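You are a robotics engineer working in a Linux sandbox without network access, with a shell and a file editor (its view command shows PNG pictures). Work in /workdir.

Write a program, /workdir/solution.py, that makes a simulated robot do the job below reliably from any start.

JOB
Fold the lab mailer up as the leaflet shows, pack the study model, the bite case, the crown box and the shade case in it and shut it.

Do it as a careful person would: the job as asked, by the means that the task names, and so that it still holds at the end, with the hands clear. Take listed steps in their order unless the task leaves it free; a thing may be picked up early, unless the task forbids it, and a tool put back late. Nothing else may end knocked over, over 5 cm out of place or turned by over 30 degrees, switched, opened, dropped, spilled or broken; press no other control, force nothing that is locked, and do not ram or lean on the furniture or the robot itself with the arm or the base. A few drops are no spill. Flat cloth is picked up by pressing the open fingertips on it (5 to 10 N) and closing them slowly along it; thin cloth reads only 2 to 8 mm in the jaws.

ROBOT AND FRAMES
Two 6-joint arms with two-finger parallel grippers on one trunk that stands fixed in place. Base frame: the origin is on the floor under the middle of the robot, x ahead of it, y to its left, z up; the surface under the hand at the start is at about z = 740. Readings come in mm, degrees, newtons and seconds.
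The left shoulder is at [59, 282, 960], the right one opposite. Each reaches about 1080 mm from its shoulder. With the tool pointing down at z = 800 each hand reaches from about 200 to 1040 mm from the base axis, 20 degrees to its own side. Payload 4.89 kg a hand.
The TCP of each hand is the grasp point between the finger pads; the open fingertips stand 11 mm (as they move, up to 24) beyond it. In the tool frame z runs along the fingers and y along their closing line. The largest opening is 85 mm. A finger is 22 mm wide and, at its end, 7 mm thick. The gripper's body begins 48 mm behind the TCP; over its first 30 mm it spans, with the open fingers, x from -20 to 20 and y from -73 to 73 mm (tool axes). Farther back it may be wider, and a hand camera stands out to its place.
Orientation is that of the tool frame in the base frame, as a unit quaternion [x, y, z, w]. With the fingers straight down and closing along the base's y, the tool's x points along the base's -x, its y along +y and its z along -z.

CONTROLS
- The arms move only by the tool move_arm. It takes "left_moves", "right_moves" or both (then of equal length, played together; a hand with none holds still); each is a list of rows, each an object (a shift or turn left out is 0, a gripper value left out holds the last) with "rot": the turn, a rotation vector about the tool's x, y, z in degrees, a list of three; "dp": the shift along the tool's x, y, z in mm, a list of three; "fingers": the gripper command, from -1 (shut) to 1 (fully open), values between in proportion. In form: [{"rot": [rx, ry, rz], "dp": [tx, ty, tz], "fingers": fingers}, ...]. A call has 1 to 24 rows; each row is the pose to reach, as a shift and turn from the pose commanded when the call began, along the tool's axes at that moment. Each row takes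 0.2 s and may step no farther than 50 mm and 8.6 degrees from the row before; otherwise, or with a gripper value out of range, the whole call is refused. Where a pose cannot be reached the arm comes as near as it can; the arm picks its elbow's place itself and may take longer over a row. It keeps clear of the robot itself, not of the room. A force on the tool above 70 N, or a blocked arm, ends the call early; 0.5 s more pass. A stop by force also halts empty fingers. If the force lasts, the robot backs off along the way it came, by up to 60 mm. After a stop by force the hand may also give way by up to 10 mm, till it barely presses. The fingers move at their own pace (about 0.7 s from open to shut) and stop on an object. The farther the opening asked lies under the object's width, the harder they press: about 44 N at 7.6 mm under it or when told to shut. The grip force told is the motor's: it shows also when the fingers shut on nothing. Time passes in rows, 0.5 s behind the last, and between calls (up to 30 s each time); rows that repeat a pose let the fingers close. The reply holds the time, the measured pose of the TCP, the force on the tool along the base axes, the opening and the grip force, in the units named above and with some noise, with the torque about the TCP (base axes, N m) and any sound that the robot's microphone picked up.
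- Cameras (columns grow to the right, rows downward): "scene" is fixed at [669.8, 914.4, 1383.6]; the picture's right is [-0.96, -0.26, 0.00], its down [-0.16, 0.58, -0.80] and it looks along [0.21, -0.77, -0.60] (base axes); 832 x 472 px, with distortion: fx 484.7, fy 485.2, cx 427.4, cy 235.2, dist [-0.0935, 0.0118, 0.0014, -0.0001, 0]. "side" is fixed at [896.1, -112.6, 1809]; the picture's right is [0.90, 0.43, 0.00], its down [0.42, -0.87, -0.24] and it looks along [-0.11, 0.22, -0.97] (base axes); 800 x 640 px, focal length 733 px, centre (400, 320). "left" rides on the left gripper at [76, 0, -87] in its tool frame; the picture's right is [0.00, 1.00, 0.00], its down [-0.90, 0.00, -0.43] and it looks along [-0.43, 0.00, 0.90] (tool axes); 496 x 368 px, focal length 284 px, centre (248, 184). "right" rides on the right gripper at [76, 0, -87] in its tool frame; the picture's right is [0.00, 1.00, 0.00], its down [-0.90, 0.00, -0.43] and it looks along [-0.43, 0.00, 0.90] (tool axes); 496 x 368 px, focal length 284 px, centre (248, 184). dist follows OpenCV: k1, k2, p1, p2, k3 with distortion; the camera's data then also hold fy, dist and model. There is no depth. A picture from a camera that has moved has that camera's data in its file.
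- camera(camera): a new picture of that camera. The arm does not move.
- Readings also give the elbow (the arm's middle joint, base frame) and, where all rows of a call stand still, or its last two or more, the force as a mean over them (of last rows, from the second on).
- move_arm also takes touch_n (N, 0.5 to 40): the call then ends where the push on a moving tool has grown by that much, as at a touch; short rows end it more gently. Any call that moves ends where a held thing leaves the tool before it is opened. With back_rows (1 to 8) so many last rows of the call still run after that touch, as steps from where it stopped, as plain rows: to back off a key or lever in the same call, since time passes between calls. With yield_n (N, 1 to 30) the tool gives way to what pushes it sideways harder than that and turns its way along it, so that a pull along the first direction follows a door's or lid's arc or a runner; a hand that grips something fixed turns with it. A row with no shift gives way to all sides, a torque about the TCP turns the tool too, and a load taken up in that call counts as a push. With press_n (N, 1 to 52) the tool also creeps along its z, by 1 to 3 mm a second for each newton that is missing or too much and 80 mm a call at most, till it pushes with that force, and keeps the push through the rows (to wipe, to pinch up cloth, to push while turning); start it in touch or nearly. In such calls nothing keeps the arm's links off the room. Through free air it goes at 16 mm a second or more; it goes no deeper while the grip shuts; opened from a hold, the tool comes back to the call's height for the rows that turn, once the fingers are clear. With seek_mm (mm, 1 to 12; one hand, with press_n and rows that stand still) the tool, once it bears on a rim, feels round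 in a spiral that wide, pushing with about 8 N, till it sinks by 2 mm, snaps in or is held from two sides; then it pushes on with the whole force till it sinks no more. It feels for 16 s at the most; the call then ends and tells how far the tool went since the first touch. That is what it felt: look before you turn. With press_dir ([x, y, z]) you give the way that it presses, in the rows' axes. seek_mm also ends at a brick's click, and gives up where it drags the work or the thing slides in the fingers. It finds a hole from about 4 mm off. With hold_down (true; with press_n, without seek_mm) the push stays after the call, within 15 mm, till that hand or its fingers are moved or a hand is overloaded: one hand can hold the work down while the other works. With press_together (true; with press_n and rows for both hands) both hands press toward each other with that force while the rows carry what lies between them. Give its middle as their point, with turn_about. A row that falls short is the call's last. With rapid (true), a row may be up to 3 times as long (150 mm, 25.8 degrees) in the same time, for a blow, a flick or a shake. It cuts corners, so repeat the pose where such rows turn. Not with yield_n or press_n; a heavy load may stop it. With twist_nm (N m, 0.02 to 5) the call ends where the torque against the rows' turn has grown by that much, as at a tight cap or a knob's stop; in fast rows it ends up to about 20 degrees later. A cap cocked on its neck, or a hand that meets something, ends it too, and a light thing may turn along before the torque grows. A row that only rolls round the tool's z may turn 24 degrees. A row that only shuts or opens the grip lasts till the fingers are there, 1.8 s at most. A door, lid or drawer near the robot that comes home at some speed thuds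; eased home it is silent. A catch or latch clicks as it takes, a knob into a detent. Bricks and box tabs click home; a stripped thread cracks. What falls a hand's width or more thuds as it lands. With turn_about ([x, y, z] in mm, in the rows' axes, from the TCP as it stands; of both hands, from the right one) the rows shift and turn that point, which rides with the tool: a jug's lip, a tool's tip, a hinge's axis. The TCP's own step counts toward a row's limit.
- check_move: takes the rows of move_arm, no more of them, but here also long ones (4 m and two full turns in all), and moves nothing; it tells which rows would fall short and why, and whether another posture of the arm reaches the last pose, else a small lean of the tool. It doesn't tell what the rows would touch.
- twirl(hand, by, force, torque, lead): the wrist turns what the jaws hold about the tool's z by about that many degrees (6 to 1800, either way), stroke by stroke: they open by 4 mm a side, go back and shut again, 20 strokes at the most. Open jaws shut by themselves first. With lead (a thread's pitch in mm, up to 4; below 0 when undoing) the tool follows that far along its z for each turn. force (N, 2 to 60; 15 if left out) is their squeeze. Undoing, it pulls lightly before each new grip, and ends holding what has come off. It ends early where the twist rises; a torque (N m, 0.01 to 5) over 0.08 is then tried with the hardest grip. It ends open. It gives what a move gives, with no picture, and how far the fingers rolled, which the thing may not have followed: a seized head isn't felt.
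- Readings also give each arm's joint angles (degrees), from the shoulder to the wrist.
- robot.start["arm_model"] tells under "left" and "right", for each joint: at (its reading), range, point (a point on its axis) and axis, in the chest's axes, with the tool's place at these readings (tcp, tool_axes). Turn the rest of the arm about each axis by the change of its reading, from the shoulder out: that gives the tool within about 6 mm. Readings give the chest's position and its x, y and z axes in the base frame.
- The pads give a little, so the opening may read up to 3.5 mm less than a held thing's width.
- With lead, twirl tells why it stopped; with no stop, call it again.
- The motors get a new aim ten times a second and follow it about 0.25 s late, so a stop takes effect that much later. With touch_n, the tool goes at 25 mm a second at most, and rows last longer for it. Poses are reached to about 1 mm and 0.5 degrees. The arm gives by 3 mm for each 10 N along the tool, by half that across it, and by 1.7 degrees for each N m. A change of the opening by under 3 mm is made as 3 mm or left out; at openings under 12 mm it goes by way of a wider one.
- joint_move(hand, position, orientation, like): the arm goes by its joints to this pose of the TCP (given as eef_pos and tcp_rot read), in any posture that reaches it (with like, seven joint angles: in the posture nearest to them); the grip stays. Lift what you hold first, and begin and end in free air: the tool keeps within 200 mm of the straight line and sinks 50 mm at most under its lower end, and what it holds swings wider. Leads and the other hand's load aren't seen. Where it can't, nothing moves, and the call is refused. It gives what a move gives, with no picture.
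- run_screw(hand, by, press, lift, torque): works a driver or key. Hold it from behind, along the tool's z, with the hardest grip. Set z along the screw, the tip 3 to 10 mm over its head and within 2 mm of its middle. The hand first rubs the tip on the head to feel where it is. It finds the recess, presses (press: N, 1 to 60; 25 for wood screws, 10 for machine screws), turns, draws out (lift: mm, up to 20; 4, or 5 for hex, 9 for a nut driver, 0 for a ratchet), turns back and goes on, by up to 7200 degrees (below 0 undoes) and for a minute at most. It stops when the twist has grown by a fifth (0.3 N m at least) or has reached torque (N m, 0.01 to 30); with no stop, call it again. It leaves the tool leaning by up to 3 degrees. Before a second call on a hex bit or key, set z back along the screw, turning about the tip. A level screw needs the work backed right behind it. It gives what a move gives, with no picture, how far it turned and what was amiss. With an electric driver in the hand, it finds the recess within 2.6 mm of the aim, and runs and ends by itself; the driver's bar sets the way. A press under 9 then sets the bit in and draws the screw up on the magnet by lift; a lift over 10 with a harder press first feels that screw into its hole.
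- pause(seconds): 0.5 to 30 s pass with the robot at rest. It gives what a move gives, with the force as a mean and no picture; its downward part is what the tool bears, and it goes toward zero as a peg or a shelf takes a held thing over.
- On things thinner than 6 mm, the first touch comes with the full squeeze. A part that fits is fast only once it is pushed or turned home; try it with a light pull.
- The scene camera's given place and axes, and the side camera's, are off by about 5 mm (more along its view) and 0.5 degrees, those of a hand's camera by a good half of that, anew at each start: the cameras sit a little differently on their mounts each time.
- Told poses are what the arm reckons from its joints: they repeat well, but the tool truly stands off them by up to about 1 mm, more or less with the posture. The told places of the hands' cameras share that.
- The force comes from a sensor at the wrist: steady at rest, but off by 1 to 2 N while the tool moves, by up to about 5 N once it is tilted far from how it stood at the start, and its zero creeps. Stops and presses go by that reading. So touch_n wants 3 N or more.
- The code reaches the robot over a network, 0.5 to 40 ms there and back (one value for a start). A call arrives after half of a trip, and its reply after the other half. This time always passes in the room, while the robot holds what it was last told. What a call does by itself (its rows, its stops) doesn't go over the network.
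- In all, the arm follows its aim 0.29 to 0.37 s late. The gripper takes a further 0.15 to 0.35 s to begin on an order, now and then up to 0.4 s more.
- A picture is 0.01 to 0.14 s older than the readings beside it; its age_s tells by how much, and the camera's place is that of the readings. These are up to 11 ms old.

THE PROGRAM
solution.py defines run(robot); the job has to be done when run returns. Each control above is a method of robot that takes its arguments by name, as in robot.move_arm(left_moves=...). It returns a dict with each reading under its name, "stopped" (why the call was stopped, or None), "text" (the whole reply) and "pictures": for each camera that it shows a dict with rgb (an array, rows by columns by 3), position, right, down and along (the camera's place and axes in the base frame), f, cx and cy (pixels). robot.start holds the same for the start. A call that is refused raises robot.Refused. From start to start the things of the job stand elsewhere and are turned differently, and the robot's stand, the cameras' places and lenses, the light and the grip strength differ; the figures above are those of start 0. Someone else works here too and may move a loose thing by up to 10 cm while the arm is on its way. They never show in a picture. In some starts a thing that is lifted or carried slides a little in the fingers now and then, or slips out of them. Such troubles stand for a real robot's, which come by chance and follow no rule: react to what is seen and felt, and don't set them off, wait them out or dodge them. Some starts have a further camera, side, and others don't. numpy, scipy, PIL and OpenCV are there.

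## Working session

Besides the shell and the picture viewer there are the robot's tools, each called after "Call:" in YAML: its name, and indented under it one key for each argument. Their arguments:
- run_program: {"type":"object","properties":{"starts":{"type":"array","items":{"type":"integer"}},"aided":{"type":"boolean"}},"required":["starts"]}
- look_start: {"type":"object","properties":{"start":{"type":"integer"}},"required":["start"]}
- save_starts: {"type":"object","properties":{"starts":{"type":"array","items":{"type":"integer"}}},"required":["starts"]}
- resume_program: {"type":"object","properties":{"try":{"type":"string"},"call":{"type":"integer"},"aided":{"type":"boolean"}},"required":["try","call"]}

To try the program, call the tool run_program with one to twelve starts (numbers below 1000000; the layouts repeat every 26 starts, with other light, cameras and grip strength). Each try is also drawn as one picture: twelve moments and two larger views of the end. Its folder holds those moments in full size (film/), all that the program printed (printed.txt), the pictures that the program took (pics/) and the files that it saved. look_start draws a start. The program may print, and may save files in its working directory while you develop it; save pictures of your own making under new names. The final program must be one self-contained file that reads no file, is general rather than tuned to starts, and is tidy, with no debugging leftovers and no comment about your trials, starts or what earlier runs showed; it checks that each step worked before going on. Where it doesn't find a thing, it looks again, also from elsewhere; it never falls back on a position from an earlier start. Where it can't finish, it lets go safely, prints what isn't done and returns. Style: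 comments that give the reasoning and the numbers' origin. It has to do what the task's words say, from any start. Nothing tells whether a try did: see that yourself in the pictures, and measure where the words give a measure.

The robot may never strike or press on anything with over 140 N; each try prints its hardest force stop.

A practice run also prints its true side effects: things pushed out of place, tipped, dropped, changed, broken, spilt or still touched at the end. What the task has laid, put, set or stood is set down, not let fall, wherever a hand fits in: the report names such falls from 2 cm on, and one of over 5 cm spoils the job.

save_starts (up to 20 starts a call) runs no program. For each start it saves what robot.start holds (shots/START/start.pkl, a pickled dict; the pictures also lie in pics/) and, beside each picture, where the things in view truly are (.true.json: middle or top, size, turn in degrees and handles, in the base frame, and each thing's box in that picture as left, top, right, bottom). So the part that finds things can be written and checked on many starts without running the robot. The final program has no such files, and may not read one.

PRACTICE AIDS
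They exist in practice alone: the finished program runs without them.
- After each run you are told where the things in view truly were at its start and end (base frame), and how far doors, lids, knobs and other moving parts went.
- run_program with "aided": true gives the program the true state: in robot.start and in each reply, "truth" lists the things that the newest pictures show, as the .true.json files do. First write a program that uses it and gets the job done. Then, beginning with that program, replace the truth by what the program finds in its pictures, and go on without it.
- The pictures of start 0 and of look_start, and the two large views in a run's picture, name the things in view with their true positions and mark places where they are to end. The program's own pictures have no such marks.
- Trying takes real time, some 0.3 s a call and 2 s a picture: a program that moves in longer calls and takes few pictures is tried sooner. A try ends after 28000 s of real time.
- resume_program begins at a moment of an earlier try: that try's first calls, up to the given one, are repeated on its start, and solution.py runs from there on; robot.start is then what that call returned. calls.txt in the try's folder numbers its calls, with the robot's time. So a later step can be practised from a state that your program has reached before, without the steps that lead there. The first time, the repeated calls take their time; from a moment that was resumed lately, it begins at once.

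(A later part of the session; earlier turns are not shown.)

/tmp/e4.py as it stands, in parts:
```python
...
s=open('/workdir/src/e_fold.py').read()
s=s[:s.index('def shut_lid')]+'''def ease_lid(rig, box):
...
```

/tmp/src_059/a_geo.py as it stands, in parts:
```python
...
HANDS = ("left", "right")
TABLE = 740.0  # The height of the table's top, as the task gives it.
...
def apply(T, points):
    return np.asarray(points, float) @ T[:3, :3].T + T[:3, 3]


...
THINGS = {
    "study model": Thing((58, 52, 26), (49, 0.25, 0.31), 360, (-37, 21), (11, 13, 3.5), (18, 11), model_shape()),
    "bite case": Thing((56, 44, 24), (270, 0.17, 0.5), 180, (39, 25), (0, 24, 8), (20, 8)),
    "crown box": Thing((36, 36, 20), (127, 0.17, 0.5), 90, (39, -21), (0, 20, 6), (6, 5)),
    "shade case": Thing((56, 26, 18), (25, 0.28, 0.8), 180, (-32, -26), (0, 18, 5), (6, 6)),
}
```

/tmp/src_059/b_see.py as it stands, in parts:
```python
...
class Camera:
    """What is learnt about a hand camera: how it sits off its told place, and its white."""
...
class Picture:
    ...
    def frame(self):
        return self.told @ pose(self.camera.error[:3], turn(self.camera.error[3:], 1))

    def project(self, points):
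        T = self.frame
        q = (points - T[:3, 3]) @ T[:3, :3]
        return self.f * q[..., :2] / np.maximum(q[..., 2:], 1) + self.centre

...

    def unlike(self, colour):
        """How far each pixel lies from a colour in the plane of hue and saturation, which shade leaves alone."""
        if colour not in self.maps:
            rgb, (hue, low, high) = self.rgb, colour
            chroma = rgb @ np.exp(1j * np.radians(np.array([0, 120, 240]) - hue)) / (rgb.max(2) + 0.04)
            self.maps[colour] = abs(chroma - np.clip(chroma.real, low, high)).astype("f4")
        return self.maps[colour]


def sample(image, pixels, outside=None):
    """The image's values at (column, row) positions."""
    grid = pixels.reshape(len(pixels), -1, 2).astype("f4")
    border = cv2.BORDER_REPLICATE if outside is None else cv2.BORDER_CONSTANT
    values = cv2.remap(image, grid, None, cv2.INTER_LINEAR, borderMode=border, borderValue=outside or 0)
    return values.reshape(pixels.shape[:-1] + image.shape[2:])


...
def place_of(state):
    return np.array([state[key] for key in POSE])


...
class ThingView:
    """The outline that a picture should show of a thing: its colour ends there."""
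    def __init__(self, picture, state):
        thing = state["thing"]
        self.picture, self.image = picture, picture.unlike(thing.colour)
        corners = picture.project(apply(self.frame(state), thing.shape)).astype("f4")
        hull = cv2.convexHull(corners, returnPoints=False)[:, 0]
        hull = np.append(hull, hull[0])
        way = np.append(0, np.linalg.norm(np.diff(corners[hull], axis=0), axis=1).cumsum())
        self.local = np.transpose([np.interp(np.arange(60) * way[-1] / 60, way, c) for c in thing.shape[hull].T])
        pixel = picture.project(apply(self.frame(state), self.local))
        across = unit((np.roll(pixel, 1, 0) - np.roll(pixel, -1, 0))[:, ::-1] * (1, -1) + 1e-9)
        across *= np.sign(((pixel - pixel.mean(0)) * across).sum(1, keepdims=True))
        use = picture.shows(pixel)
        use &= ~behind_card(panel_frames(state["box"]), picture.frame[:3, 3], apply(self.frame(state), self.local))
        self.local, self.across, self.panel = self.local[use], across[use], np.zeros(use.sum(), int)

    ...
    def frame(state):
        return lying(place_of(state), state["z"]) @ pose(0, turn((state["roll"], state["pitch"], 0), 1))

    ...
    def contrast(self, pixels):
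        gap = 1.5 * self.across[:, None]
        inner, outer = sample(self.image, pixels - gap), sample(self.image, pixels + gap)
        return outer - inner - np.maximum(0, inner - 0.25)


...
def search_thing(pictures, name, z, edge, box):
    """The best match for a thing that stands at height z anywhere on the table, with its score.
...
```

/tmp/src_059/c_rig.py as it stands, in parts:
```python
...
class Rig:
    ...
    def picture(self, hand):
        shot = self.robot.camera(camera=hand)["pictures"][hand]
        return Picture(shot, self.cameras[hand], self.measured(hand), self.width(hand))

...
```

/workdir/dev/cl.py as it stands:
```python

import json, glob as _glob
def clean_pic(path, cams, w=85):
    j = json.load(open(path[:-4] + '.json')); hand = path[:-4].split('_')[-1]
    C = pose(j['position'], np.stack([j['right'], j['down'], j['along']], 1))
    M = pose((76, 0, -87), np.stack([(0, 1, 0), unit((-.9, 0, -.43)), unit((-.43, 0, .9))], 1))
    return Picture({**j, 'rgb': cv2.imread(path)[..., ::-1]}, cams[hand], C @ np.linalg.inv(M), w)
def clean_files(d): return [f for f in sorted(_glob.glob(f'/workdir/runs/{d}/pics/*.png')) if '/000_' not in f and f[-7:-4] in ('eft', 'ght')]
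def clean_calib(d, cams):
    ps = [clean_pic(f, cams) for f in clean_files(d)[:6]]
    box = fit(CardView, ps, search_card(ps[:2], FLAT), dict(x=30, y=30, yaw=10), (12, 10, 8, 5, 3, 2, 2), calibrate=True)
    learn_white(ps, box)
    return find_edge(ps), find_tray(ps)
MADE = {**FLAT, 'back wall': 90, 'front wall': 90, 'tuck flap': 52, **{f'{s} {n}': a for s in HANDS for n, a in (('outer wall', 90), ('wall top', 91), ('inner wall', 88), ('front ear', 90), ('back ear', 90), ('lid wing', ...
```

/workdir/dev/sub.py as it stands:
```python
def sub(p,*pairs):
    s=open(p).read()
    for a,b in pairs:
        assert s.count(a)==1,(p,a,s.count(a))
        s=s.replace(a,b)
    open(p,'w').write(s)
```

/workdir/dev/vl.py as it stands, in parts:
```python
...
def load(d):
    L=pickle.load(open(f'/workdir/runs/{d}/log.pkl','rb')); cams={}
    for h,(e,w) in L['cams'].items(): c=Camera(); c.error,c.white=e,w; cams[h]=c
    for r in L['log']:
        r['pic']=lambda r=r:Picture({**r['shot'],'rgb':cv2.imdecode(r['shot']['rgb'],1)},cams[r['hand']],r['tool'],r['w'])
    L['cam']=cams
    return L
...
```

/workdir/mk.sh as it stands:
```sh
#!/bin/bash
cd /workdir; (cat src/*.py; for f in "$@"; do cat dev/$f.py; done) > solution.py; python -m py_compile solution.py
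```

```bash
cd /workdir && ls runs/059_start169/pics | grep png | tail -32 | tr '\n' ' '; cat dev/sheet.py; tail -70 runs/059_start169/calls.txt | cut -c1-110 | head -30
```

```text
298_right.png 300_right.png 302_right.png 305_right.png 307_right.png 309_right.png 311_right.png 313_right.png 315_right.png 317_right.png 319_right.png 321_right.png 323_right.png 326_right.png 328_right.png 330_right.png 332_right.png 334_right.png 336_right.png 338_right.png 340_right.png 342_right.png 345_right.png 347_right.png 349_right.png 351_right.png 353_right.png 355_right.png 357_right.png 359_right.png 361_right.png 363_right.png import sys, cv2, numpy as np, glob
d, out = sys.argv[1], sys.argv[2]
ims = []
for n in sys.argv[3:]:
    f = glob.glob(f'/workdir/runs/{d}/pics/{int(n):03d}_*.png')[0]
    im = cv2.imread(f); cv2.putText(im, f.split('/')[-1][:-4], (4, 16), 0, .55, (0, 0, 255), 2); ims.append(im)
while len(ims) % 3: ims.append(ims[0] * 0)
cv2.imwrite(out, np.vstack([np.hstack(ims[i:i + 3]) for i in range(0, len(ims), 3)]))
251 525.7 s move_arm
252 528.3 s move_arm
253 528.3 s camera
254 531.3 s move_arm
255 531.3 s camera
256 533.6 s move_arm
257 533.7 s camera
258 537.4 s move_arm
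259 537.5 s camera
260 541.3 s move_arm
261 541.3 s camera
262 544.7 s move_arm
263 544.8 s camera
264 547.7 s move_arm
265 547.8 s camera
266 550.3 s move_arm
267 550.4 s camera
268 553.4 s move_arm
269 553.4 s camera
270 555.7 s move_arm
271 555.8 s camera
272 559.5 s move_arm
273 559.5 s camera
274 563.4 s move_arm
275 563.4 s camera
276 566.6 s move_arm
277 566.6 s camera
278 569.0 s move_arm
279 569.0 s camera
280 572.8 s move_arm
```

```bash
cd /workdir && ls runs/059_start169/pics | grep png | tail -42 | head -12 | tr '\n' ' '; python dev/sheet.py 059_start169 v/a.png $(ls runs/059_start169/pics | grep png | tail -38 | head -12 | cut -c1-3)
```

```text
255_right.png 267_right.png 270_right.png 273_right.png 275_right.png 279_right.png 283_right.png 291_right.png 294_right.png 296_right.png 298_right.png 300_right.png 
```

View /workdir/v/a.png

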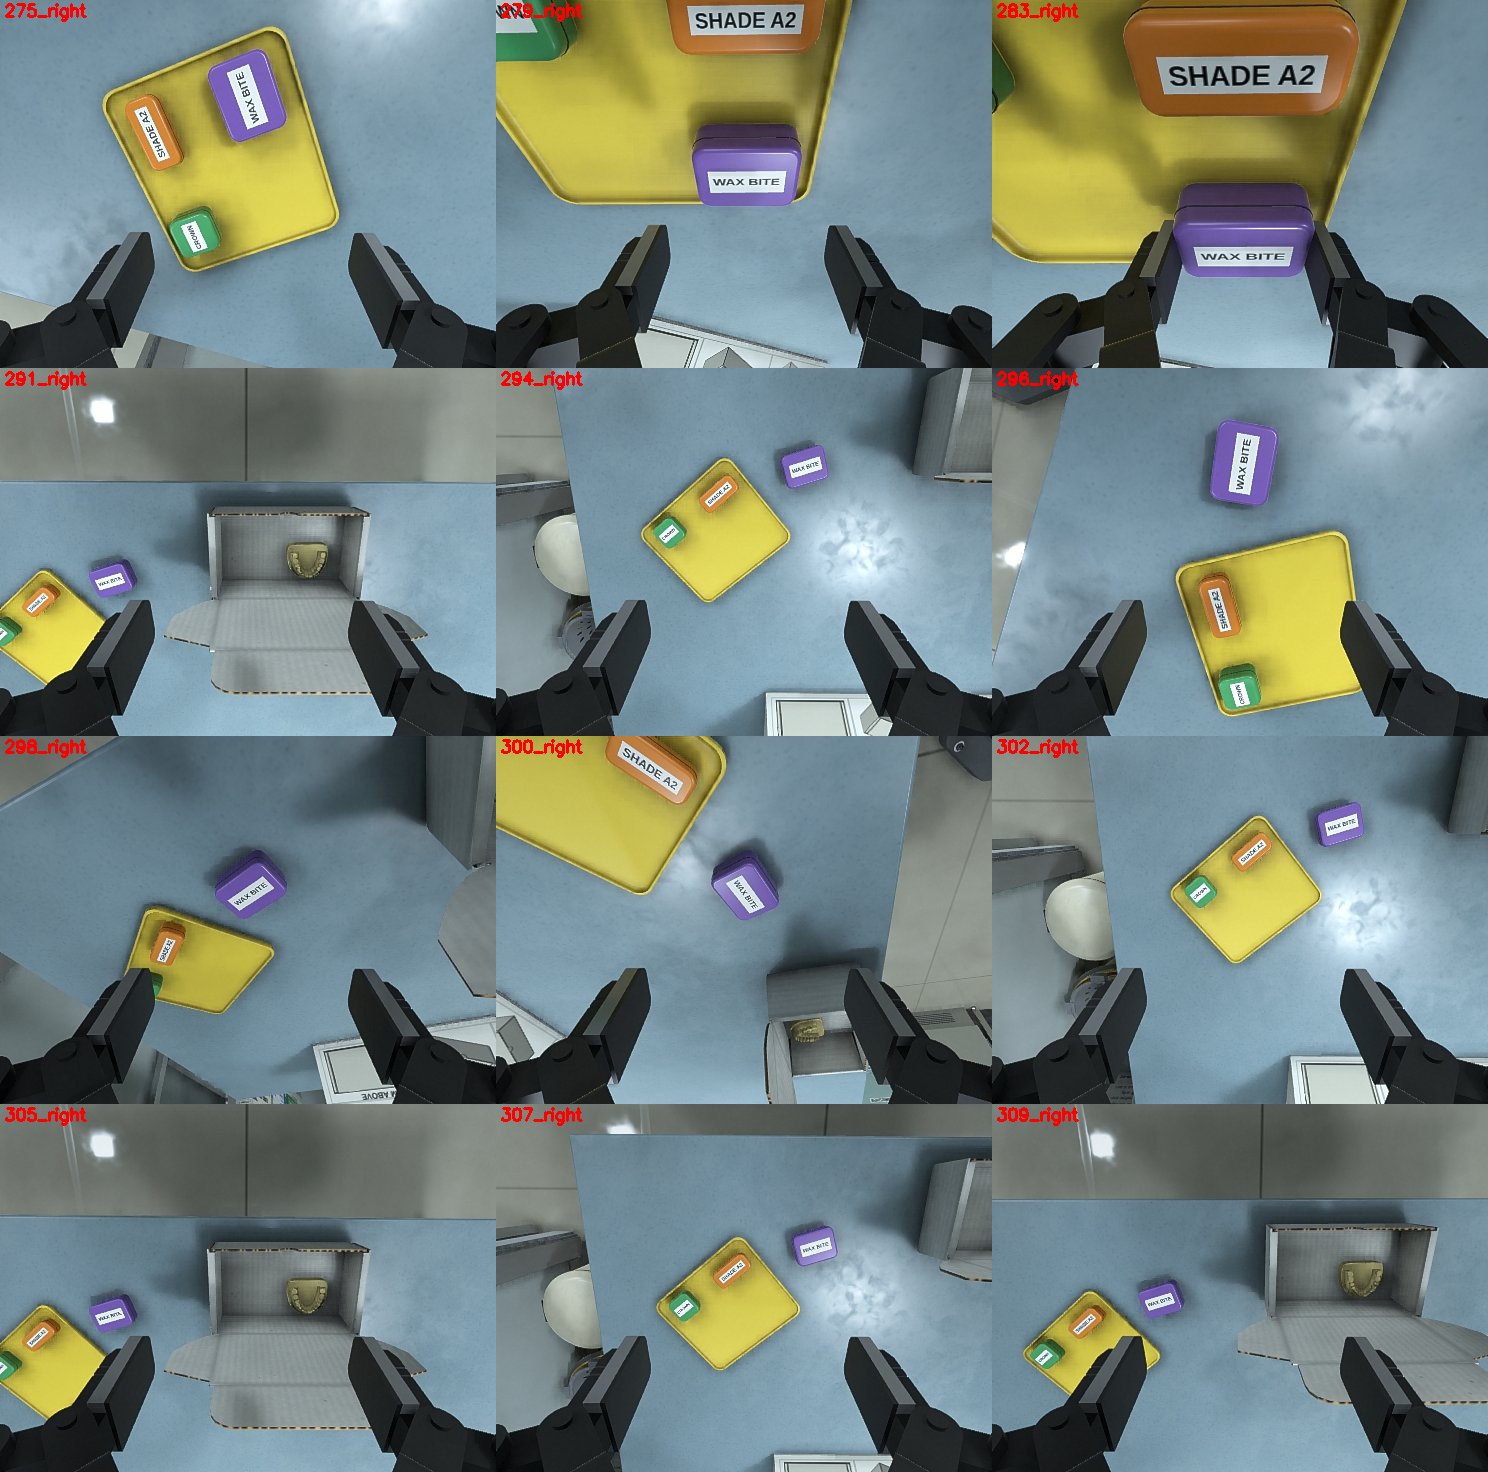

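```bash
cd /workdir && cat > /tmp/c.py <<'E'
exec(open('/workdir/dev/vl.py').read()); exec(open('/workdir/dev/cl.py').read())
np.set_printoptions(precision=2)
d='059_start169'; cams={h:Camera() for h in HANDS}
edge,tray=clean_calib(d,cams)
P=lambda n,w=85: clean_pic(_glob.glob(f'/workdir/runs/{d}/pics/{n:03d}_*.png')[0],cams,w)
box={**MADE,'tuck flap':0,'left lid wing':0,'right lid wing':0,'x':712,'y':175,'yaw':-90}
ims=[]
for ns in ([275],[294],[296],[296,298,300],[302],[307]):
    ps=[P(n) for n in ns]; q,s=search_thing(ps,'bite case',TABLE+(6 if ns[0]==275 else 0),edge,box)
    print(ns,round(q,2),s and (place_of(s),s['z'],s['roll'],s['pitch'],s['swell'],s['thing'].size))
p=P(296); u=p.unlike(THINGS['bite case'].colour)
print(u[95,205:235]); print(p.rgb[95,205],p.rgb[95,230],p.rgb[95,218])
rgb=p.rgb;ch=rgb @ np.exp(1j * np.radians(np.array([0, 120, 240]) - 270)) / (rgb.max(2) + 0.04); print(ch[95,205:235])
E
python /tmp/c.py
```

```text
[275] 0.92 (array([ 853.11, -139.44,  129.69]), 746.0, 0, 0, np.float64(0.6575517556891496), (56, 44, 24))
[294] 0.57 (array([759.91, -74.83, 106.17]), 740.0, 0, 0, np.float64(0.2495997054180135), (56, 44, 24))
[296] 0.63 (array([760.25, -75.37, 106.56]), 740.0, 0, 0, np.float64(0.6311539623807242), (56, 44, 24))
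[296, 298, 300] 0.51 (array([759.8 , -75.43, 106.62]), np.float64(740.4898588690038), np.float64(1.129303974264466), np.float64(-0.24416915514668883), np.float64(0.6522399443504068), (56, 44, 24))
[302] 0.49 (array([760.54, -74.89, 106.31]), 740.0, 0, 0, np.float64(0.3174911386914229), (56, 44, 24))
[307] 0.43 (array([761.59, -75.18, 106.77]), 740.0, 0, 0, np.float64(-0.04473996240907861), (56, 44, 24))
[0.19 0.19 0.19 0.19 0.19 0.19 0.19 0.19 0.19 0.19 0.19 0.19 0.19 0.18 0.16 0.13 0.09 0.07 0.06 0.06 0.06 0.06 0.06 0.06 0.05 0.05 0.06 0.06 0.06 0.06]
[0.45 0.53 0.59] [0.53 0.39 0.76] [0.29 0.34 0.38]
[0.08-0.17j 0.08-0.16j 0.08-0.16j 0.08-0.16j 0.07-0.16j 0.07-0.16j 0.07-0.16j 0.07-0.16j 0.07-0.16j 0.07-0.16j 0.07-0.16j 0.08-0.17j 0.08-0.16j 0.09-0.16j 0.13-0.16j 0.22-0.13j 0.3 -0.09j 0.36-0.07j
 0.39-0.06j 0.39-0.06j 0.4 -0.06j 0.4 -0.06j 0.4 -0.06j 0.4 -0.06j 0.4 -0.05j 0.4 -0.05j 0.4 -0.06j 0.4 -0.06j 0.4 -0.06j 0.4 -0.06j]
```

```bash
cd /workdir && cat > /tmp/col.py <<'E'
exec(open('/workdir/dev/vl.py').read()); exec(open('/workdir/dev/cl.py').read())
import os
np.set_printoptions(precision=2)
for d in sorted(os.path.basename(os.path.dirname(f)) for f in glob.glob('/workdir/runs/04[137]*/log.pkl')):
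    L=load(d); r=[r for r in L['log'] if r['tag']=='find'][0]; p=r['pic'](); rgb=p.rgb
    ch=rgb @ np.exp(1j * np.radians(np.array([0, 120, 240]))) / (rgb.max(2) + 0.04)
    out=[]
    for n in list(THINGS):
        q,s=search_thing([r['pic']()],n,TABLE+6,L['edge'],r['box'])
        sh=s['thing'].shape; top=sh[sh[:,2]==(12 if n=='study model' else sh[:,2].max())]*(.88,.88,1)
        px=p.project(apply(ThingView.frame(s),top)).round().astype(int); c=ch[px[:,1],px[:,0]]; c=np.median(c.real)+1j*np.median(c.imag)
        out.append(f"{n[:5]} q{q:.2f} {np.degrees(np.angle(c))%360:3.0f} {abs(c):.2f}")
    m=(ch.real<0)&(ch.imag<0)&(p.free>0); c=np.median(ch[m].real)+1j*np.median(ch[m].imag)
    print(d[4:],*out,f"table {np.degrees(np.angle(c))%360:3.0f} {abs(c):.2f}",sep=' | ',flush=True)
E
time python /tmp/col.py
```

```text
start100 | study q0.92  48 0.32 | bite  q0.92 263 0.40 | crown q0.92 132 0.37 | shade q0.87  29 0.63 | table 201 0.16
start101 | study q0.92  49 0.31 | bite  q0.92 263 0.41 | crown q0.92 129 0.32 | shade q0.92  29 0.60 | table 201 0.16Traceback (most recent call last):
  File "/tmp/col.py", line 5, in <module>
    L=load(d); r=[r for r in L['log'] if r['tag']=='find'][0]; p=r['pic'](); rgb=p.rgb
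                 ~~~~~~~~~~~~~~~~~~~~~~~~~~~~~~~~~~~~~~~~~^^^
IndexError: list index out of range

real	0m1.299s
user	0m1.447s
sys	0m0.052s
```

```bash
cd /workdir && sed -i "s/    L=load(d); r=\[r for r in L\['log'\] if r\['tag'\]=='find'\]\[0\];/    L=load(d); r=[r for r in L['log'] if r['tag']=='find']\n    if not r: continue\n    r=r[0];/" /tmp/col.py && time python /tmp/col.py
```

```text
start100 | study q0.92  48 0.32 | bite  q0.92 263 0.40 | crown q0.92 132 0.37 | shade q0.87  29 0.63 | table 201 0.16
start101 | study q0.92  49 0.31 | bite  q0.92 263 0.41 | crown q0.92 129 0.32 | shade q0.92  29 0.60 | table 201 0.16
start105 | study q0.92  50 0.30 | bite  q0.92 262 0.41 | crown q0.92 131 0.37 | shade q0.88  29 0.61 | table 202 0.17
start109 | study q0.92  50 0.32 | bite  q0.92 264 0.38 | crown q0.92 132 0.35 | shade q0.92  30 0.58 | table 199 0.15
start110 | study q0.92  49 0.32 | bite  q0.92 265 0.37 | crown q0.92 128 0.39 | shade q0.81  32 0.61 | table 192 0.14
start111 | study q0.92  49 0.30 | bite  q0.92 261 0.37 | crown q0.92 136 0.42 | shade q0.92  28 0.62 | table 202 0.17
start112 | study q0.92  49 0.31 | bite  q0.92 262 0.40 | crown q0.92 133 0.37 | shade q0.92  26 0.57 | table 203 0.17
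start113 | study q0.92  49 0.29 | bite  q0.92 261 0.41 | crown q0.92 133 0.31 | shade q0.92  28 0.59 | table 205 0.18
start114 | study q0.92  49 0.32 | bite  q0.92 263 0.38 | crown q0.92 135 0.41 | shade q0.92  28 0.50 | table 202 0.16
start115 | study q0.92  49 0.31 | bite  q0.92 263 0.38 | crown q0.92 132 0.33 | shade q0.92  28 0.56 | table 202 0.17
start116 | study q0.92  49 0.31 | bite  q0.92 262 0.39 | crown q0.92 137 0.42 | shade q0.92  28 0.55 | table 202 0.17
start117 | study q0.92  49 0.30 | bite  q0.92 262 0.35 | crown q0.92 134 0.42 | shade q0.92  28 0.61 | table 202 0.17
start118 | study q0.91  49 0.30 | bite  q0.92 263 0.39 | crown q0.92 132 0.40 | shade q0.91  28 0.63 | table 202 0.16
start119 | study q0.90  50 0.29 | bite  q0.92 260 0.25 | crown q0.92 131 0.40 | shade q0.92  30 0.57 | table 201 0.17
start120 | study q0.92  49 0.31 | bite  q0.92 264 0.38 | crown q0.92 132 0.41 | shade q0.87  30 0.62 | table 199 0.15
start121 | study q0.92  49 0.31 | bite  q0.92 264 0.39 | crown q0.92 135 0.40 | shade q0.92  28 0.57 | table 201 0.16
start122 | study q0.92  49 0.32 | bite  q0.92 264 0.38 | crown q0.92 134 0.36 | shade q0.92  29 0.57 | table 202 0.16
start123 | study q0.92  48 0.31 | bite  q0.92 262 0.36 | crown q0.92 132 0.41 | shade q0.92  28 0.63 | table 202 0.16
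start124 | study q0.92  49 0.31 | bite  q0.92 262 0.40 | crown q0.92 133 0.41 | shade q0.91  29 0.63 | table 202 0.16
start125 | study q0.92  49 0.30 | bite  q0.92 264 0.38 | crown q0.92 125 0.37 | shade q0.85  30 0.62 | table 201 0.16
start126 | study q0.92  49 0.31 | bite  q0.92 263 0.40 | crown q0.92 127 0.32 | shade q0.88  28 0.60 | table 201 0.16
start127 | study q0.92  49 0.31 | bite  q0.92 262 0.40 | crown q0.92 135 0.37 | shade q0.92  28 0.59 | table 202 0.17
start128 | study q0.92  49 0.29 | bite  q0.92 262 0.39 | crown q0.92 129 0.38 | shade q0.91  28 0.62 | table 202 0.17
start129 | study q0.92  50 0.31 | bite  q0.92 262 0.40 | crown q0.92 130 0.34 | shade q0.91  30 0.61 | table 200 0.16
start130 | study q0.92  49 0.30 | bite  q0.92 263 0.39 | crown q0.92 134 0.32 | shade q0.92  29 0.55 | table 202 0.17
start131 | study q0.92  49 0.31 | bite  q0.92 263 0.40 | crown q0.92 126 0.35 | shade q0.88  28 0.60 | table 201 0.16
start132 | study q0.92  48 0.31 | bite  q0.92 263 0.36 | crown q0.92 132 0.41 | shade q0.92  27 0.61 | table 202 0.16
real	0m13.128s
user	0m12.888s
sys	0m0.484s
```

```bash
cd /workdir && cat > /tmp/ev.py <<'E'
exec(open('/workdir/dev/vl.py').read()); exec(open('/workdir/dev/cl.py').read())
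import os
np.set_printoptions(precision=2)
old_contrast=ThingView.contrast; old_init=ThingView.__init__
OLD={n:t.colour for n,t in THINGS.items()}; NEW={**OLD,'bite case':(263,.2,.5),'crown box':(132,.2,.5),'shade case':(28,.28,.8)}
def init(s,p,st):
    old_init(s,p,st); s.colour=st['thing'].colour
    if 'c' not in p.maps:
        rgb=p.rgb; c=rgb @ np.exp(1j * np.radians(np.array([0, 120, 240]))) / (rgb.max(2) + 0.04); p.maps['c']=np.dstack([c.real,c.imag]).astype('f4')
ThingView.__init__=init
def chroma_contrast(s,pixels):
    gap=1.5*s.across[:,None]
    inner, outer = sample(s.image, pixels - gap), sample(s.image, pixels + gap)
    d=np.linalg.norm(sample(s.picture.maps['c'],pixels-gap)-sample(s.picture.maps['c'],pixels+gap),axis=-1)
    return np.minimum(d,2*(outer-inner))-2*np.maximum(0,inner-.2)
def variant(k):
    for n in THINGS: THINGS[n].colour=(OLD if k==0 else NEW)[n]
    ThingView.contrast=chroma_contrast if k==2 else old_contrast
def cases():
    for d in sorted(os.path.basename(os.path.dirname(f)) for f in glob.glob('/workdir/runs/0[45][1378]*/log.pkl')):
        L=load(d)
        for r in L['log']:
            if r['tag'] in('find','study') and r['name']: yield d,r['n'],r['pic'],L['edge'],r['box']
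    d='059_start169'; cams={h:Camera() for h in HANDS}; edge,tray=clean_calib(d,cams)
    box={**MADE,'tuck flap':0,'left lid wing':0,'right lid wing':0,'x':712,'y':175,'yaw':-90}
    for f in clean_files(d)[-36:]: yield d,int(f.split('/')[-1][:3]),lambda f=f:clean_pic(f,cams),edge,box
if __name__=='__main__':
  R=[]
  for i,(d,n,pic,edge,box) in enumerate(cases()):
    if i%2!=int(sys.argv[1]): continue
    for name in THINGS:
        row=[]
        for k in range(3):
            variant(k); q,s=search_thing([pic()],name,TABLE+4,edge,box); row.append([q,*(place_of(s) if s else (0,0,0)),s['thing'] is not THINGS[name] if s else 0])
        R.append((d,n,name,np.array(row)))
  pickle.dump(R,open(f'/tmp/ev{sys.argv[1]}.pkl','wb'))
E
export OMP_NUM_THREADS=1; time (python /tmp/ev.py 0 & python /tmp/ev.py 1; wait)
```

```text
real	6m35.346s
user	12m56.476s
sys	0m6.252s
```

```bash
cd /workdir && cat > /tmp/an.py <<'E'
import pickle,numpy as np
np.set_printoptions(precision=2,suppress=True,linewidth=200)
R=sorted(pickle.load(open('/tmp/ev0.pkl','rb'))+pickle.load(open('/tmp/ev1.pkl','rb')),key=lambda r:r[:3])
bins=[-1,.3,.4,.5,.56,.62,.7,.8,1]
print(bins)
for name in ['study model','bite case','crown box','shade case']:
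    A=np.array([r[3] for r in R if r[2]==name])
    for k in range(A.shape[1]): print(name,k,np.histogram(A[:,k,0],bins)[0],'side',int((A[:,k,4]*(A[:,k,0]>.62)).sum()))
    g=(A[:,:,0]>.7).all(1); print('  shift',np.percentile(np.hypot(*(A[g,-1,1:3]-A[g,0,1:3]).T),[50,90,99,100]))
E
python /tmp/an.py
```

```text
[-1, 0.3, 0.4, 0.5, 0.56, 0.62, 0.7, 0.8, 1]
study model 0 [186   4   2   2   3   4  35 213] side 1
study model 1 [186   4   2   2   3   4  35 213] side 1
study model 2 [186   2   4   1   3   4  16 233] side 1
  shift [0.29 1.02 4.68 8.17]
bite case 0 [126  12  22  11  12  20  10 236] side 6
bite case 1 [126   7   9   8  11   8  33 247] side 6
bite case 2 [126   5   9  11   8  11  32 247] side 8
  shift [0.23 0.75 1.92 4.2 ]
crown box 0 [100   1  13   1   2  16  37 279] side 5
crown box 1 [100   3  10   2   1  24  36 273] side 6
crown box 2 [103   0  10   2   5  35  25 269] side 7
  shift [0.17 0.55 2.54 7.79]
shade case 0 [ 94   4  10  14  19  12  44 252] side 7
shade case 1 [ 66   6  22  21  24  28  40 242] side 9
shade case 2 [ 62   4  10  16  37  24  25 271] side 11
  shift [ 0.27  1.11  5.35 10.5 ]
```

```bash
cd /workdir && cat >> /tmp/an.py <<'E'
import sys
for name in sys.argv[1:]:
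  for d,n,nm,A in R:
    if nm.startswith(name) and A[:,0].max()>.58 and A[:,0].min()<.66: print(d,n,nm[:5],A[:,0],A[:,1:3].round().astype(int).tolist(),A[:,4].astype(int))
E
python /tmp/an.py bite crown| tail -n +18 | awk 'NR%2' | cut -c1-150
```

```text
043_start111 278 bite  [0.65 0.69 0.62] [[685, 139], [686, 138], [686, 140]] [0 0 0]
047_start129 307 bite  [0.6  0.54 0.54] [[689, 135], [685, 130], [686, 130]] [1 0 0]
058_start159 126 bite  [0.58 0.59 0.59] [[637, 110], [638, 109], [638, 109]] [0 0 0]
058_start159 141 bite  [0.59 0.59 0.58] [[639, 109], [639, 108], [647, 107]] [0 0 0]
058_start159 152 bite  [0.62 0.58 0.62] [[645, 109], [645, 108], [635, 108]] [0 0 1]
058_start159 174 bite  [0.59 0.58 0.61] [[639, 109], [646, 108], [638, 107]] [0 0 0]
058_start159 284 bite  [0.67 0.67 0.65] [[636, 106], [636, 106], [635, 106]] [1 1 1]
058_start159 309 bite  [0.69 0.64 0.3 ] [[636, 214], [634, 213], [636, 240]] [0 0 0]
059_start169 291 bite  [0.4  0.69 0.89] [[758, -75], [758, -75], [758, -75]] [0 0 0]
059_start169 296 bite  [0.63 0.92 0.92] [[760, -75], [760, -76], [760, -76]] [0 0 0]
059_start169 300 bite  [0.34 0.7  0.92] [[759, -78], [759, -78], [759, -78]] [0 0 0]
059_start169 305 bite  [0.4  0.68 0.89] [[760, -75], [758, -75], [758, -75]] [0 0 0]
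059_start169 309 bite  [0.51 0.77 0.92] [[759, -75], [758, -75], [758, -75]] [0 0 0]
059_start169 313 bite  [0.45 0.74 0.92] [[757, -75], [757, -75], [757, -75]] [0 0 0]
059_start169 319 bite  [0.62 0.92 0.92] [[760, -75], [760, -76], [760, -76]] [0 0 0]
059_start169 323 bite  [0.36 0.71 0.9 ] [[760, -78], [759, -78], [759, -78]] [0 0 0]
059_start169 328 bite  [0.31 0.7  0.92] [[760, -78], [760, -78], [760, -79]] [0 0 0]
059_start169 332 bite  [0.63 0.92 0.92] [[760, -75], [760, -76], [760, -76]] [0 0 0]
059_start169 336 bite  [0.35 0.7  0.92] [[760, -78], [760, -78], [760, -79]] [0 0 0]
059_start169 340 bite  [0.65 0.92 0.92] [[760, -76], [760, -76], [760, -76]] [0 0 0]
059_start169 345 bite  [0.34 0.71 0.92] [[760, -78], [760, -78], [760, -78]] [0 0 0]
059_start169 351 bite  [0.42 0.79 0.92] [[759, -77], [759, -76], [758, -76]] [0 0 0]
059_start169 355 bite  [0.63 0.92 0.92] [[760, -75], [760, -76], [760, -76]] [0 0 0]
059_start169 359 bite  [0.35 0.71 0.92] [[760, -78], [760, -78], [760, -78]] [0 0 0]
041_start101 180 crown [0.45 0.75 0.27] [[814, -249], [818, -246], [821, -255]] [0 0 1]
043_start112 279 crown [0.29 0.65 0.19] [[709, -151], [693, -150], [700, -155]] [1 1 1]
043_start118 253 crown [0.89 0.79 0.6 ] [[854, -131], [854, -130], [854, -130]] [0 0 0]
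047_start121 334 crown [0.69 0.   0.  ] [[767, -262], [0, 0], [0, 0]] [1 0 0]
047_start127 279 crown [0.64 0.64 0.64] [[818, -250], [818, -250], [818, -250]] [1 1 1]
047_start132 249 crown [0.67 0.65 0.9 ] [[715, -199], [714, -204], [715, -201]] [0 0 0]
058_start159 224 crown [0.46 0.46 0.59] [[648, 122], [648, 122], [648, 121]] [0 0 0]
058_start159 232 crown [0.62 0.63 0.8 ] [[660, 90], [660, 90], [657, 87]] [0 0 0]
058_start159 366 crown [0.68 0.66 0.66] [[636, 261], [636, 261], [637, 261]] [0 0 0]
```

```bash
cd /workdir && python - <<'E'
exec(open('dev/sub.py').read())
sub('src/b_see.py',
('''    def unlike(self, colour):
        """How far each pixel lies from a colour in the plane of hue and saturation, which shade leaves alone."""
        if colour not in self.maps:
            rgb, (hue, low, high) = self.rgb, colour
            chroma = rgb @ np.exp(1j * np.radians(np.array([0, 120, 240]) - hue)) / (rgb.max(2) + 0.04)
            self.maps[colour] = abs(chroma - np.clip(chroma.real, low, high)).astype("f4")
        return self.maps[colour]
''','''    def chroma(self, colour):
        """Per pixel: its place in the plane of hue and saturation, which shade leaves alone, and
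        as a third value how far that lies from a colour."""
        if colour not in self.maps:
            rgb, (hue, low, high) = self.rgb, colour
            c = rgb @ np.exp(1j * np.radians(np.array([0, 120, 240]) - hue)) / (rgb.max(2) + 0.04)
            self.maps[colour] = np.dstack([c.real, c.imag, abs(c - np.clip(c.real, low, high))]).astype("f4")
        return self.maps[colour]

    def unlike(self, colour):
        return self.chroma(colour)[..., 2]
'''),
('picture, picture.unlike(thing.colour)','picture, picture.chroma(thing.colour)'),
('''        return outer - inner - np.maximum(0, inner - 0.25)
''','''        # A step in colour counts if it leads away from the thing's own, and starts near that.
        step = np.minimum(np.linalg.norm((outer - inner)[..., :2], axis=-1), 2 * (outer - inner)[..., 2])
        return step - np.maximum(0, inner[..., 2] - 0.25)
'''))
sub('src/a_geo.py',('(270, 0.17, 0.5)','(263, 0.2, 0.5)'))
E
cat > /tmp/ev2.py <<'E'
exec(open('/workdir/dev/vl.py').read()); exec(open('/workdir/dev/cl.py').read())
import os
s=open('/tmp/ev.py').read(); exec(s[s.index('def cases'):s.index('if __name')])
R={r[:3]:r[3] for r in pickle.load(open(f'/tmp/ev{sys.argv[1]}.pkl','rb'))}
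for i,(d,n,pic,edge,box) in enumerate(cases()):
    if i%2!=int(sys.argv[1]): continue
    for name in THINGS:
        q,s=search_thing([pic()],name,TABLE+4,edge,box)
        R[d,n,name]=np.array([R[d,n,name][0],[q,*(place_of(s) if s else (0,0,0)),s['thing'] is not THINGS[name] if s else 0]])
pickle.dump([(*k,v) for k,v in R.items()],open(f'/tmp/ev{sys.argv[1]}.pkl','wb'))
E
export OMP_NUM_THREADS=1; time (python /tmp/ev2.py 0 & python /tmp/ev2.py 1; wait); python /tmp/an.py study bite crown shade | grep -v '^059.*bite' | cut -c1-150
```

```text
[-1, 0.3, 0.4, 0.5, 0.56, 0.62, 0.7, 0.8, 1]
study model 0 [186   4   2   2   3   4  35 213] side 1
study model 1 [186   3   3   1   3   4  16 233] side 1
  shift [0.29 1.15 4.53 8.1 ]
bite case 0 [126  12  22  11  12  20  10 236] side 6
bite case 1 [126   5  11  11   7   6  12 271] side 7
  shift [0.18 0.71 1.92 4.21]
crown box 0 [100   1  13   1   2  16  37 279] side 5
crown box 1 [ 99   1   8   7   3  11  32 288] side 6
  shift [0.21 0.58 1.98 7.42]
shade case 0 [ 94   4  10  14  19  12  44 252] side 7
shade case 1 [ 94   3   3   3  30  18  22 276] side 8
  shift [ 0.31  1.63 11.37 14.41]
047_start132 277 study [0.75 0.56] [[676, 197], [678, 194]] [0 0]
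058_start159 12 study [0.58 0.6 ] [[759, -76], [759, -76]] [0 0]
058_start159 108 study [0.62 0.71] [[684, 212], [679, 208]] [0 0]
058_start159 226 study [0.72 0.65] [[667, 203], [668, 204]] [0 0]
059_start169 326 study [0.61 0.63] [[964, -424], [963, -425]] [0 0]
059_start169 328 study [0.53 0.64] [[893, -480], [890, -411]] [0 1]
043_start111 278 bite  [0.65 0.62] [[685, 139], [686, 140]] [0 0]
047_start129 277 bite  [0.64 0.5 ] [[688, 135], [685, 128]] [1 0]
047_start129 307 bite  [0.6  0.54] [[689, 135], [686, 130]] [1 0]
058_start159 108 bite  [0.73 0.36] [[758, -50], [751, -43]] [0 0]
058_start159 126 bite  [0.58 0.59] [[637, 110], [638, 109]] [0 0]
058_start159 130 bite  [0.61 0.59] [[645, 108], [638, 107]] [0 0]
058_start159 141 bite  [0.59 0.58] [[639, 109], [647, 107]] [0 0]
058_start159 148 bite  [0.53 0.71] [[637, 101], [635, 102]] [1 1]
058_start159 152 bite  [0.62 0.6 ] [[645, 109], [635, 108]] [0 1]
058_start159 163 bite  [0.62 0.57] [[645, 108], [647, 107]] [0 0]
058_start159 174 bite  [0.59 0.61] [[639, 109], [638, 107]] [0 0]
058_start159 259 bite  [0.59 0.68] [[642, 97], [636, 99]] [0 1]
058_start159 309 bite  [0.69 0.36] [[636, 214], [636, 239]] [0 0]
041_start101 180 crown [0.45 0.75] [[814, -249], [818, -246]] [0 0]
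041_start101 232 crown [0.65 0.67] [[812, -248], [812, -248]] [0 0]
043_start116 250 crown [0.64 0.61] [[761, -132], [762, -132]] [0 0]
047_start121 297 crown [0.72 0.54] [[762, -263], [763, -270]] [0 1]
047_start122 280 crown [0.71 0.56] [[749, -33], [746, -33]] [1 0]
047_start127 220 crown [0.41 0.58] [[825, -254], [821, -247]] [1 0]
047_start127 279 crown [0.64 0.64] [[818, -250], [818, -250]] [1 1]
058_start159 220 crown [0.62 0.62] [[631, 128], [631, 129]] [0 0]
058_start159 232 crown [0.62 0.64] [[660, 90], [660, 88]] [0 0]
058_start159 234 crown [0.63 0.66] [[658, 89], [661, 80]] [1 0]
041_start101 206 shade [0.56 0.67] [[908, -292], [908, -292]] [0 0]
043_start110 293 shade [0.87 0.59] [[743, -214], [749, -213]] [0 0]
043_start111 275 shade [0.66 0.7 ] [[739, -138], [740, -138]] [1 1]
043_start112 249 shade [0.51 0.63] [[787, -199], [787, -199]] [0 0]
043_start113 205 shade [0.78 0.66] [[889, -213], [888, -212]] [0 1]
043_start113 230 shade [0.58 0.6 ] [[697, 207], [696, 208]] [0 0]
043_start113 247 shade [0.58 0.6 ] [[696, 208], [696, 208]] [0 0]
043_start113 274 shade [0.58 0.6 ] [[696, 207], [696, 207]] [0 0]
043_start115 262 shade [0.48 0.62] [[858, -120], [858, -120]] [0 0]
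043_start117 246 shade [0.58 0.62] [[784, -177], [792, -183]] [0 1]
043_start117 276 shade [0.57 0.62] [[784, -177], [792, -183]] [0 1]
043_start118 325 shade [0.49 0.63] [[644, 202], [644, 203]] [1 1]
043_start119 244 shade [0.61 0.63] [[828, -188], [829, -188]] [0 0]
043_start119 274 shade [0.62 0.62] [[827, -187], [828, -188]] [0 0]
043_start120 264 shade [0.76 0.59] [[684, -175], [690, -174]] [0 0]
043_start120 292 shade [0.6 0.5] [[653, 189], [624, 188]] [0 0]
047_start121 246 shade [0.58 0.6 ] [[696, 210], [696, 211]] [0 0]
047_start121 293 shade [0.51 0.6 ] [[697, 209], [696, 210]] [0 0]
047_start122 248 shade [0.47 0.6 ] [[698, 207], [696, 209]] [0 0]
047_start122 275 shade [0.49 0.58] [[697, 206], [696, 207]] [0 0]
047_start126 245 shade [0.45 0.63] [[701, 213], [700, 211]] [0 0]
047_start127 244 shade [0.51 0.59] [[700, 205], [699, 207]] [0 0]
047_start127 249 shade [0.59 0.68] [[908, -291], [907, -291]] [0 0]
047_start128 265 shade [0.82 0.58] [[837, -240], [842, -238]] [0 0]
047_start129 279 shade [0.92 0.6 ] [[862, -187], [860, -181]] [0 0]
047_start132 244 shade [0.56 0.59] [[666, -105], [673, -113]] [0 1]
047_start132 274 shade [0.58 0.6 ] [[666, -105], [666, -106]] [0 0]
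058_start159 12 shade [0.47 0.58] [[722, -100], [719, -87]] [1 0]
058_start159 14 shade [0.61 0.74] [[723, -101], [723, -101]] [0 0]
058_start159 51 shade [0.54 0.79] [[720, -100], [722, -97]] [0 0]
058_start159 102 shade [0.55 0.66] [[720, -100], [722, -89]] [0 0]
058_start159 104 shade [0.42 0.67] [[722, -98], [721, -88]] [1 0]
058_start159 130 shade [0.63 0.66] [[722, -86], [722, -87]] [0 0]
058_start159 174 shade [0.69 0.64] [[721, -86], [722, -87]] [0 0]
058_start159 200 shade [0.57 0.63] [[721, -87], [722, -87]] [0 0]
058_start159 232 shade [0.55 0.81] [[710, -91], [723, -97]] [1 0]
058_start159 364 shade [0.61 0.67] [[681, 183], [674, 189]] [0 0]
059_start169 291 shade [0.6 0.6] [[782, -178], [783, -178]] [0 0]
059_start169 300 shade [0.55 0.59] [[787, -179], [787, -179]] [0 0]
059_start169 305 shade [0.56 0.59] [[782, -178], [783, -178]] [0 0]
059_start169 309 shade [0.58 0.6 ] [[783, -177], [784, -178]] [0 0]
059_start169 315 shade [0.55 0.61] [[787, -179], [790, -183]] [0 0]
059_start169 323 shade [0.55 0.61] [[787, -179], [790, -183]] [0 0]
059_start169 328 shade [0.62 0.66] [[789, -178], [789, -179]] [0 0]
059_start169 334 shade [0.91 0.62] [[796, -191], [800, -195]] [0 0]
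059_start169 336 shade [0.55 0.59] [[787, -179], [787, -180]] [0 0]
059_start169 342 shade [0.91 0.6 ] [[797, -192], [800, -196]] [0 0]
059_start169 359 shade [0.62 0.61] [[732, 227], [732, 225]] [0 0]
real	1m57.218s
user	3m49.137s
sys	0m1.799s
```

```bash
cd /workdir; ls shots | wc -l; cp /tmp/src_059/b_see.py src/b_see.py; python - <<'E'
exec(open('dev/sub.py').read())
sub('src/b_see.py',
('''        self.picture, self.image = picture, picture.unlike(thing.colour)
''','''        self.picture, self.image = picture, picture.unlike(thing.colour)
        # Green and purple stand out less from the blue table than the warm hues, but have no look-alikes.
        self.gain = 1.7 if thing.colour[0] > 90 else 1
'''),
('return outer - inner - np.maximum','return self.gain * (outer - inner) - np.maximum'))
sub('src/a_geo.py',('(25, 0.28, 0.8)','(25, 0.36, 0.8)'))
E
export OMP_NUM_THREADS=1; time (python /tmp/ev2.py 0 & python /tmp/ev2.py 1; wait); python /tmp/an.py bite crown shade | grep -v '^059.*bite' | cut -c1-150;  python /tmp/an.py bite | grep '^059' | cut -c24-35 | tr '\n' ' '
```

```text
26
[-1, 0.3, 0.4, 0.5, 0.56, 0.62, 0.7, 0.8, 1]
study model 0 [186   4   2   2   3   4  35 213] side 1
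study model 1 [186   4   2   2   3   4  35 213] side 1
  shift [0. 0. 0. 0.]
bite case 0 [126  12  22  11  12  20  10 236] side 6
bite case 1 [125   5   9   7  16   5  12 270] side 4
  shift [0.11 0.36 0.87 1.11]
crown box 0 [100   1  13   1   2  16  37 279] side 5
crown box 1 [ 99   1  10   2   2  13  41 281] side 7
  shift [0.   0.16 6.83 7.73]
shade case 0 [ 94   4  10  14  19  12  44 252] side 7
shade case 1 [104   2   9   8  15  18  41 252] side 6
  shift [ 0.03  0.47  3.9  14.65]
043_start111 278 bite  [0.65 0.65] [[685, 139], [686, 139]] [0 0]
047_start129 277 bite  [0.64 0.5 ] [[688, 135], [685, 128]] [1 0]
047_start129 307 bite  [0.6  0.54] [[689, 135], [685, 130]] [1 0]
058_start159 108 bite  [0.73 0.36] [[758, -50], [751, -43]] [0 0]
058_start159 126 bite  [0.58 0.59] [[637, 110], [638, 109]] [0 0]
058_start159 130 bite  [0.61 0.6 ] [[645, 108], [646, 107]] [0 0]
058_start159 139 bite  [0.58 0.61] [[642, 91], [643, 96]] [0 0]
058_start159 141 bite  [0.59 0.59] [[639, 109], [639, 108]] [0 0]
058_start159 148 bite  [0.53 0.73] [[637, 101], [636, 102]] [1 1]
058_start159 150 bite  [0.57 0.6 ] [[643, 91], [643, 98]] [0 0]
058_start159 152 bite  [0.62 0.59] [[645, 109], [645, 108]] [0 0]
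058_start159 159 bite  [0.69 0.59] [[636, 102], [649, 102]] [1 1]
058_start159 163 bite  [0.62 0.59] [[645, 108], [646, 108]] [0 0]
058_start159 170 bite  [0.69 0.58] [[636, 103], [649, 102]] [1 1]
058_start159 174 bite  [0.59 0.59] [[639, 109], [646, 108]] [0 0]
058_start159 222 bite  [0.49 0.58] [[636, 92], [636, 93]] [1 0]
058_start159 259 bite  [0.59 0.61] [[642, 97], [637, 99]] [0 1]
058_start159 286 bite  [0.67 0.65] [[640, 121], [642, 122]] [0 0]
058_start159 309 bite  [0.69 0.64] [[636, 214], [634, 213]] [0 0]
041_start101 232 crown [0.65 0.69] [[812, -248], [815, -250]] [0 0]
043_start114 238 crown [0.42 0.67] [[762, -133], [763, -127]] [1 0]
043_start116 250 crown [0.64 0.71] [[761, -132], [763, -135]] [0 0]
047_start127 204 crown [0.27 0.64] [[823, -253], [816, -249]] [1 0]
047_start127 279 crown [0.64 0.72] [[818, -250], [815, -250]] [1 0]
058_start159 220 crown [0.62 0.62] [[631, 128], [631, 128]] [0 0]
058_start159 232 crown [0.62 0.63] [[660, 90], [660, 90]] [0 0]
058_start159 234 crown [0.63 0.63] [[658, 89], [664, 81]] [1 1]
058_start159 236 crown [0.55 0.59] [[659, 121], [659, 122]] [1 1]
043_start111 245 shade [0.92 0.65] [[744, -143], [740, -138]] [0 1]
043_start111 275 shade [0.66 0.66] [[739, -138], [740, -138]] [1 1]
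043_start113 230 shade [0.58 0.  ] [[697, 207], [0, 0]] [0 0]
043_start113 247 shade [0.58 0.  ] [[696, 208], [0, 0]] [0 0]
043_start113 274 shade [0.58 0.  ] [[696, 207], [0, 0]] [0 0]
043_start117 246 shade [0.58 0.6 ] [[784, -177], [784, -177]] [0 0]
043_start119 244 shade [0.61 0.6 ] [[828, -188], [828, -188]] [0 0]
043_start119 274 shade [0.62 0.62] [[827, -187], [828, -188]] [0 0]
043_start120 292 shade [0.6  0.59] [[653, 189], [653, 189]] [0 0]
047_start127 249 shade [0.59 0.55] [[908, -291], [907, -291]] [0 0]
058_start159 10 shade [0.43 0.64] [[718, -89], [724, -102]] [0 0]
058_start159 14 shade [0.61 0.65] [[723, -101], [723, -101]] [0 0]
058_start159 130 shade [0.63 0.63] [[722, -86], [722, -86]] [0 0]
058_start159 148 shade [0.69 0.61] [[723, -99], [713, -98]] [0 1]
058_start159 200 shade [0.57 0.6 ] [[721, -87], [721, -87]] [0 0]
058_start159 232 shade [0.55 0.62] [[710, -91], [719, -86]] [1 0]
058_start159 364 shade [0.61 0.67] [[681, 183], [667, 186]] [0 0]
059_start169 291 shade [0.6  0.61] [[782, -178], [783, -178]] [0 0]
059_start169 296 shade [0.92 0.54] [[795, -191], [785, -179]] [0 0]
059_start169 309 shade [0.58 0.59] [[783, -177], [784, -178]] [0 0]
059_start169 328 shade [0.62 0.73] [[789, -178], [772, -194]] [0 0]
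059_start169 359 shade [0.62 0.58] [[732, 227], [787, -180]] [0 0]
[0.64 0.77]  [0.4  0.89]  [0.57 0.92]  [0.63 0.92]  [0.46 0.92]  [0.34 0.9 ]  [0.49 0.91]  [0.4  0.89]  [0.43 0.91]  [0.51 0.92]  [0.64 0.92]  [0.45 0.92]  [0.37 0.9 ]  [0.62 0.92]  [0.46 0.91]  [0.36 0.89]  [0.49 0.91]  [0.31 0.91]  [0.54 0.89]  [0.63 0.92]  [0.46 0.92]  [0.35 0.9 ]  [0.53 0.89]  [0.65 0.92]  [0.47 0.92]  [0.34 0.91]  [0.39 0.92]  [0.42 0.9 ]  [0.57 0.88]  [0.63 0.92]  [0.46 0.92]  [0.35 0.9 ]  [0.42 0.92]  
real	2m2.679s
user	3m58.579s
sys	0m1.878s
```

```bash
cd /workdir && cat > /tmp/an2.py <<'E'
exec(open('/workdir/dev/vl.py').read())
import os
np.set_printoptions(precision=2)
R={r[:3]:r[3] for k in '01' for r in pickle.load(open(f'/tmp/ev{k}.pkl','rb'))}
Q={n:[] for n in THINGS}
for d in sorted(os.path.basename(os.path.dirname(f)) for f in glob.glob('/workdir/runs/04[1378]*/log.pkl')):
    for r in load(d)['log']:
        if r['tag'] in('find','study') and r['name']:
            A=R[d,r['n'],r['name']]; Q[r['name']].append(A[:,0])
            if A[:,0].min()<.76: print(d,r['n'],r['name'],A[:,0],A[:,1:3].round().tolist(),A[:,4])
for n in Q: print(n,len(Q[n]),np.percentile(Q[n],[0,5,25,50],axis=0).T.tolist().__repr__()[:0],np.percentile(Q[n],[0,5,25,50],axis=0).T.round(2).tolist())
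E
python /tmp/an2.py
```

```text
043_start110 318 shade case [0.74 0.82] [[683.0, 206.0], [683.0, 206.0]] [0. 0.]
043_start112 216 study model [0 0] [[0, 0], [0, 0]] [0 0]
043_start117 306 shade case [0.73 0.84] [[686.0, 208.0], [685.0, 208.0]] [0. 0.]
047_start121 293 shade case [0.51 0.  ] [[697.0, 209.0], [0.0, 0.0]] [0. 0.]
047_start124 290 shade case [0.74 0.82] [[637.0, 203.0], [638.0, 203.0]] [0. 0.]
047_start124 292 shade case [0 0] [[0, 0], [0, 0]] [0 0]
047_start125 246 study model [0 0] [[0, 0], [0, 0]] [0 0]
047_start125 277 study model [0 0] [[0, 0], [0, 0]] [0 0]
047_start125 308 study model [0 0] [[0, 0], [0, 0]] [0 0]
047_start125 339 study model [0 0] [[0, 0], [0, 0]] [0 0]
047_start125 370 study model [0 0] [[0, 0], [0, 0]] [0 0]
047_start125 401 study model [0 0] [[0, 0], [0, 0]] [0 0]
047_start126 322 crown box [0 0] [[0, 0], [0, 0]] [0 0]
047_start127 216 study model [0 0] [[0, 0], [0, 0]] [0 0]
047_start131 217 study model [0.75 0.75] [[800.0, -201.0], [800.0, -201.0]] [0. 0.]
study model 106  [[0.0, 0.0, 0.92, 0.92], [0.0, 0.0, 0.92, 0.92]]
bite case 79  [[0.82, 0.86, 0.92, 0.92], [0.82, 0.92, 0.92, 0.92]]
crown box 76  [[0.0, 0.86, 0.92, 0.92], [0.0, 0.85, 0.92, 0.92]]
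shade case 82  [[0.0, 0.75, 0.87, 0.92], [0.0, 0.8, 0.9, 0.92]]
```

```bash
cd /workdir && sed -n 236,252p runs/059_start169/calls.txt | cut -c1-200; ./mk.sh dbg cl r6; cat >> solution.py <<'E'
RUN, FIRST_UPSET = '059_start169', True
DROPS = {'bite case': [('x', 150), ('x', 20)], 'crown box': [('d', 150), ('x', 130), ('x', 50)], 'shade case': [('d', 110), ('x', 115), ('x', 10)]}
E
```

```text
236 503.6 s move_arm
237 506.2 s move_arm
238 509.3 s move_arm
239 509.4 s camera
240 510.3 s move_arm
241 512.2 s move_arm
242 514.0 s move_arm
243 514.0 s camera
244 515.3 s move_arm
245 517.3 s move_arm
246 518.6 s move_arm
247 519.8 s move_arm
248 521.3 s move_arm
249 523.6 s move_arm
250 523.7 s camera
251 525.7 s move_arm
252 528.3 s move_arm
```

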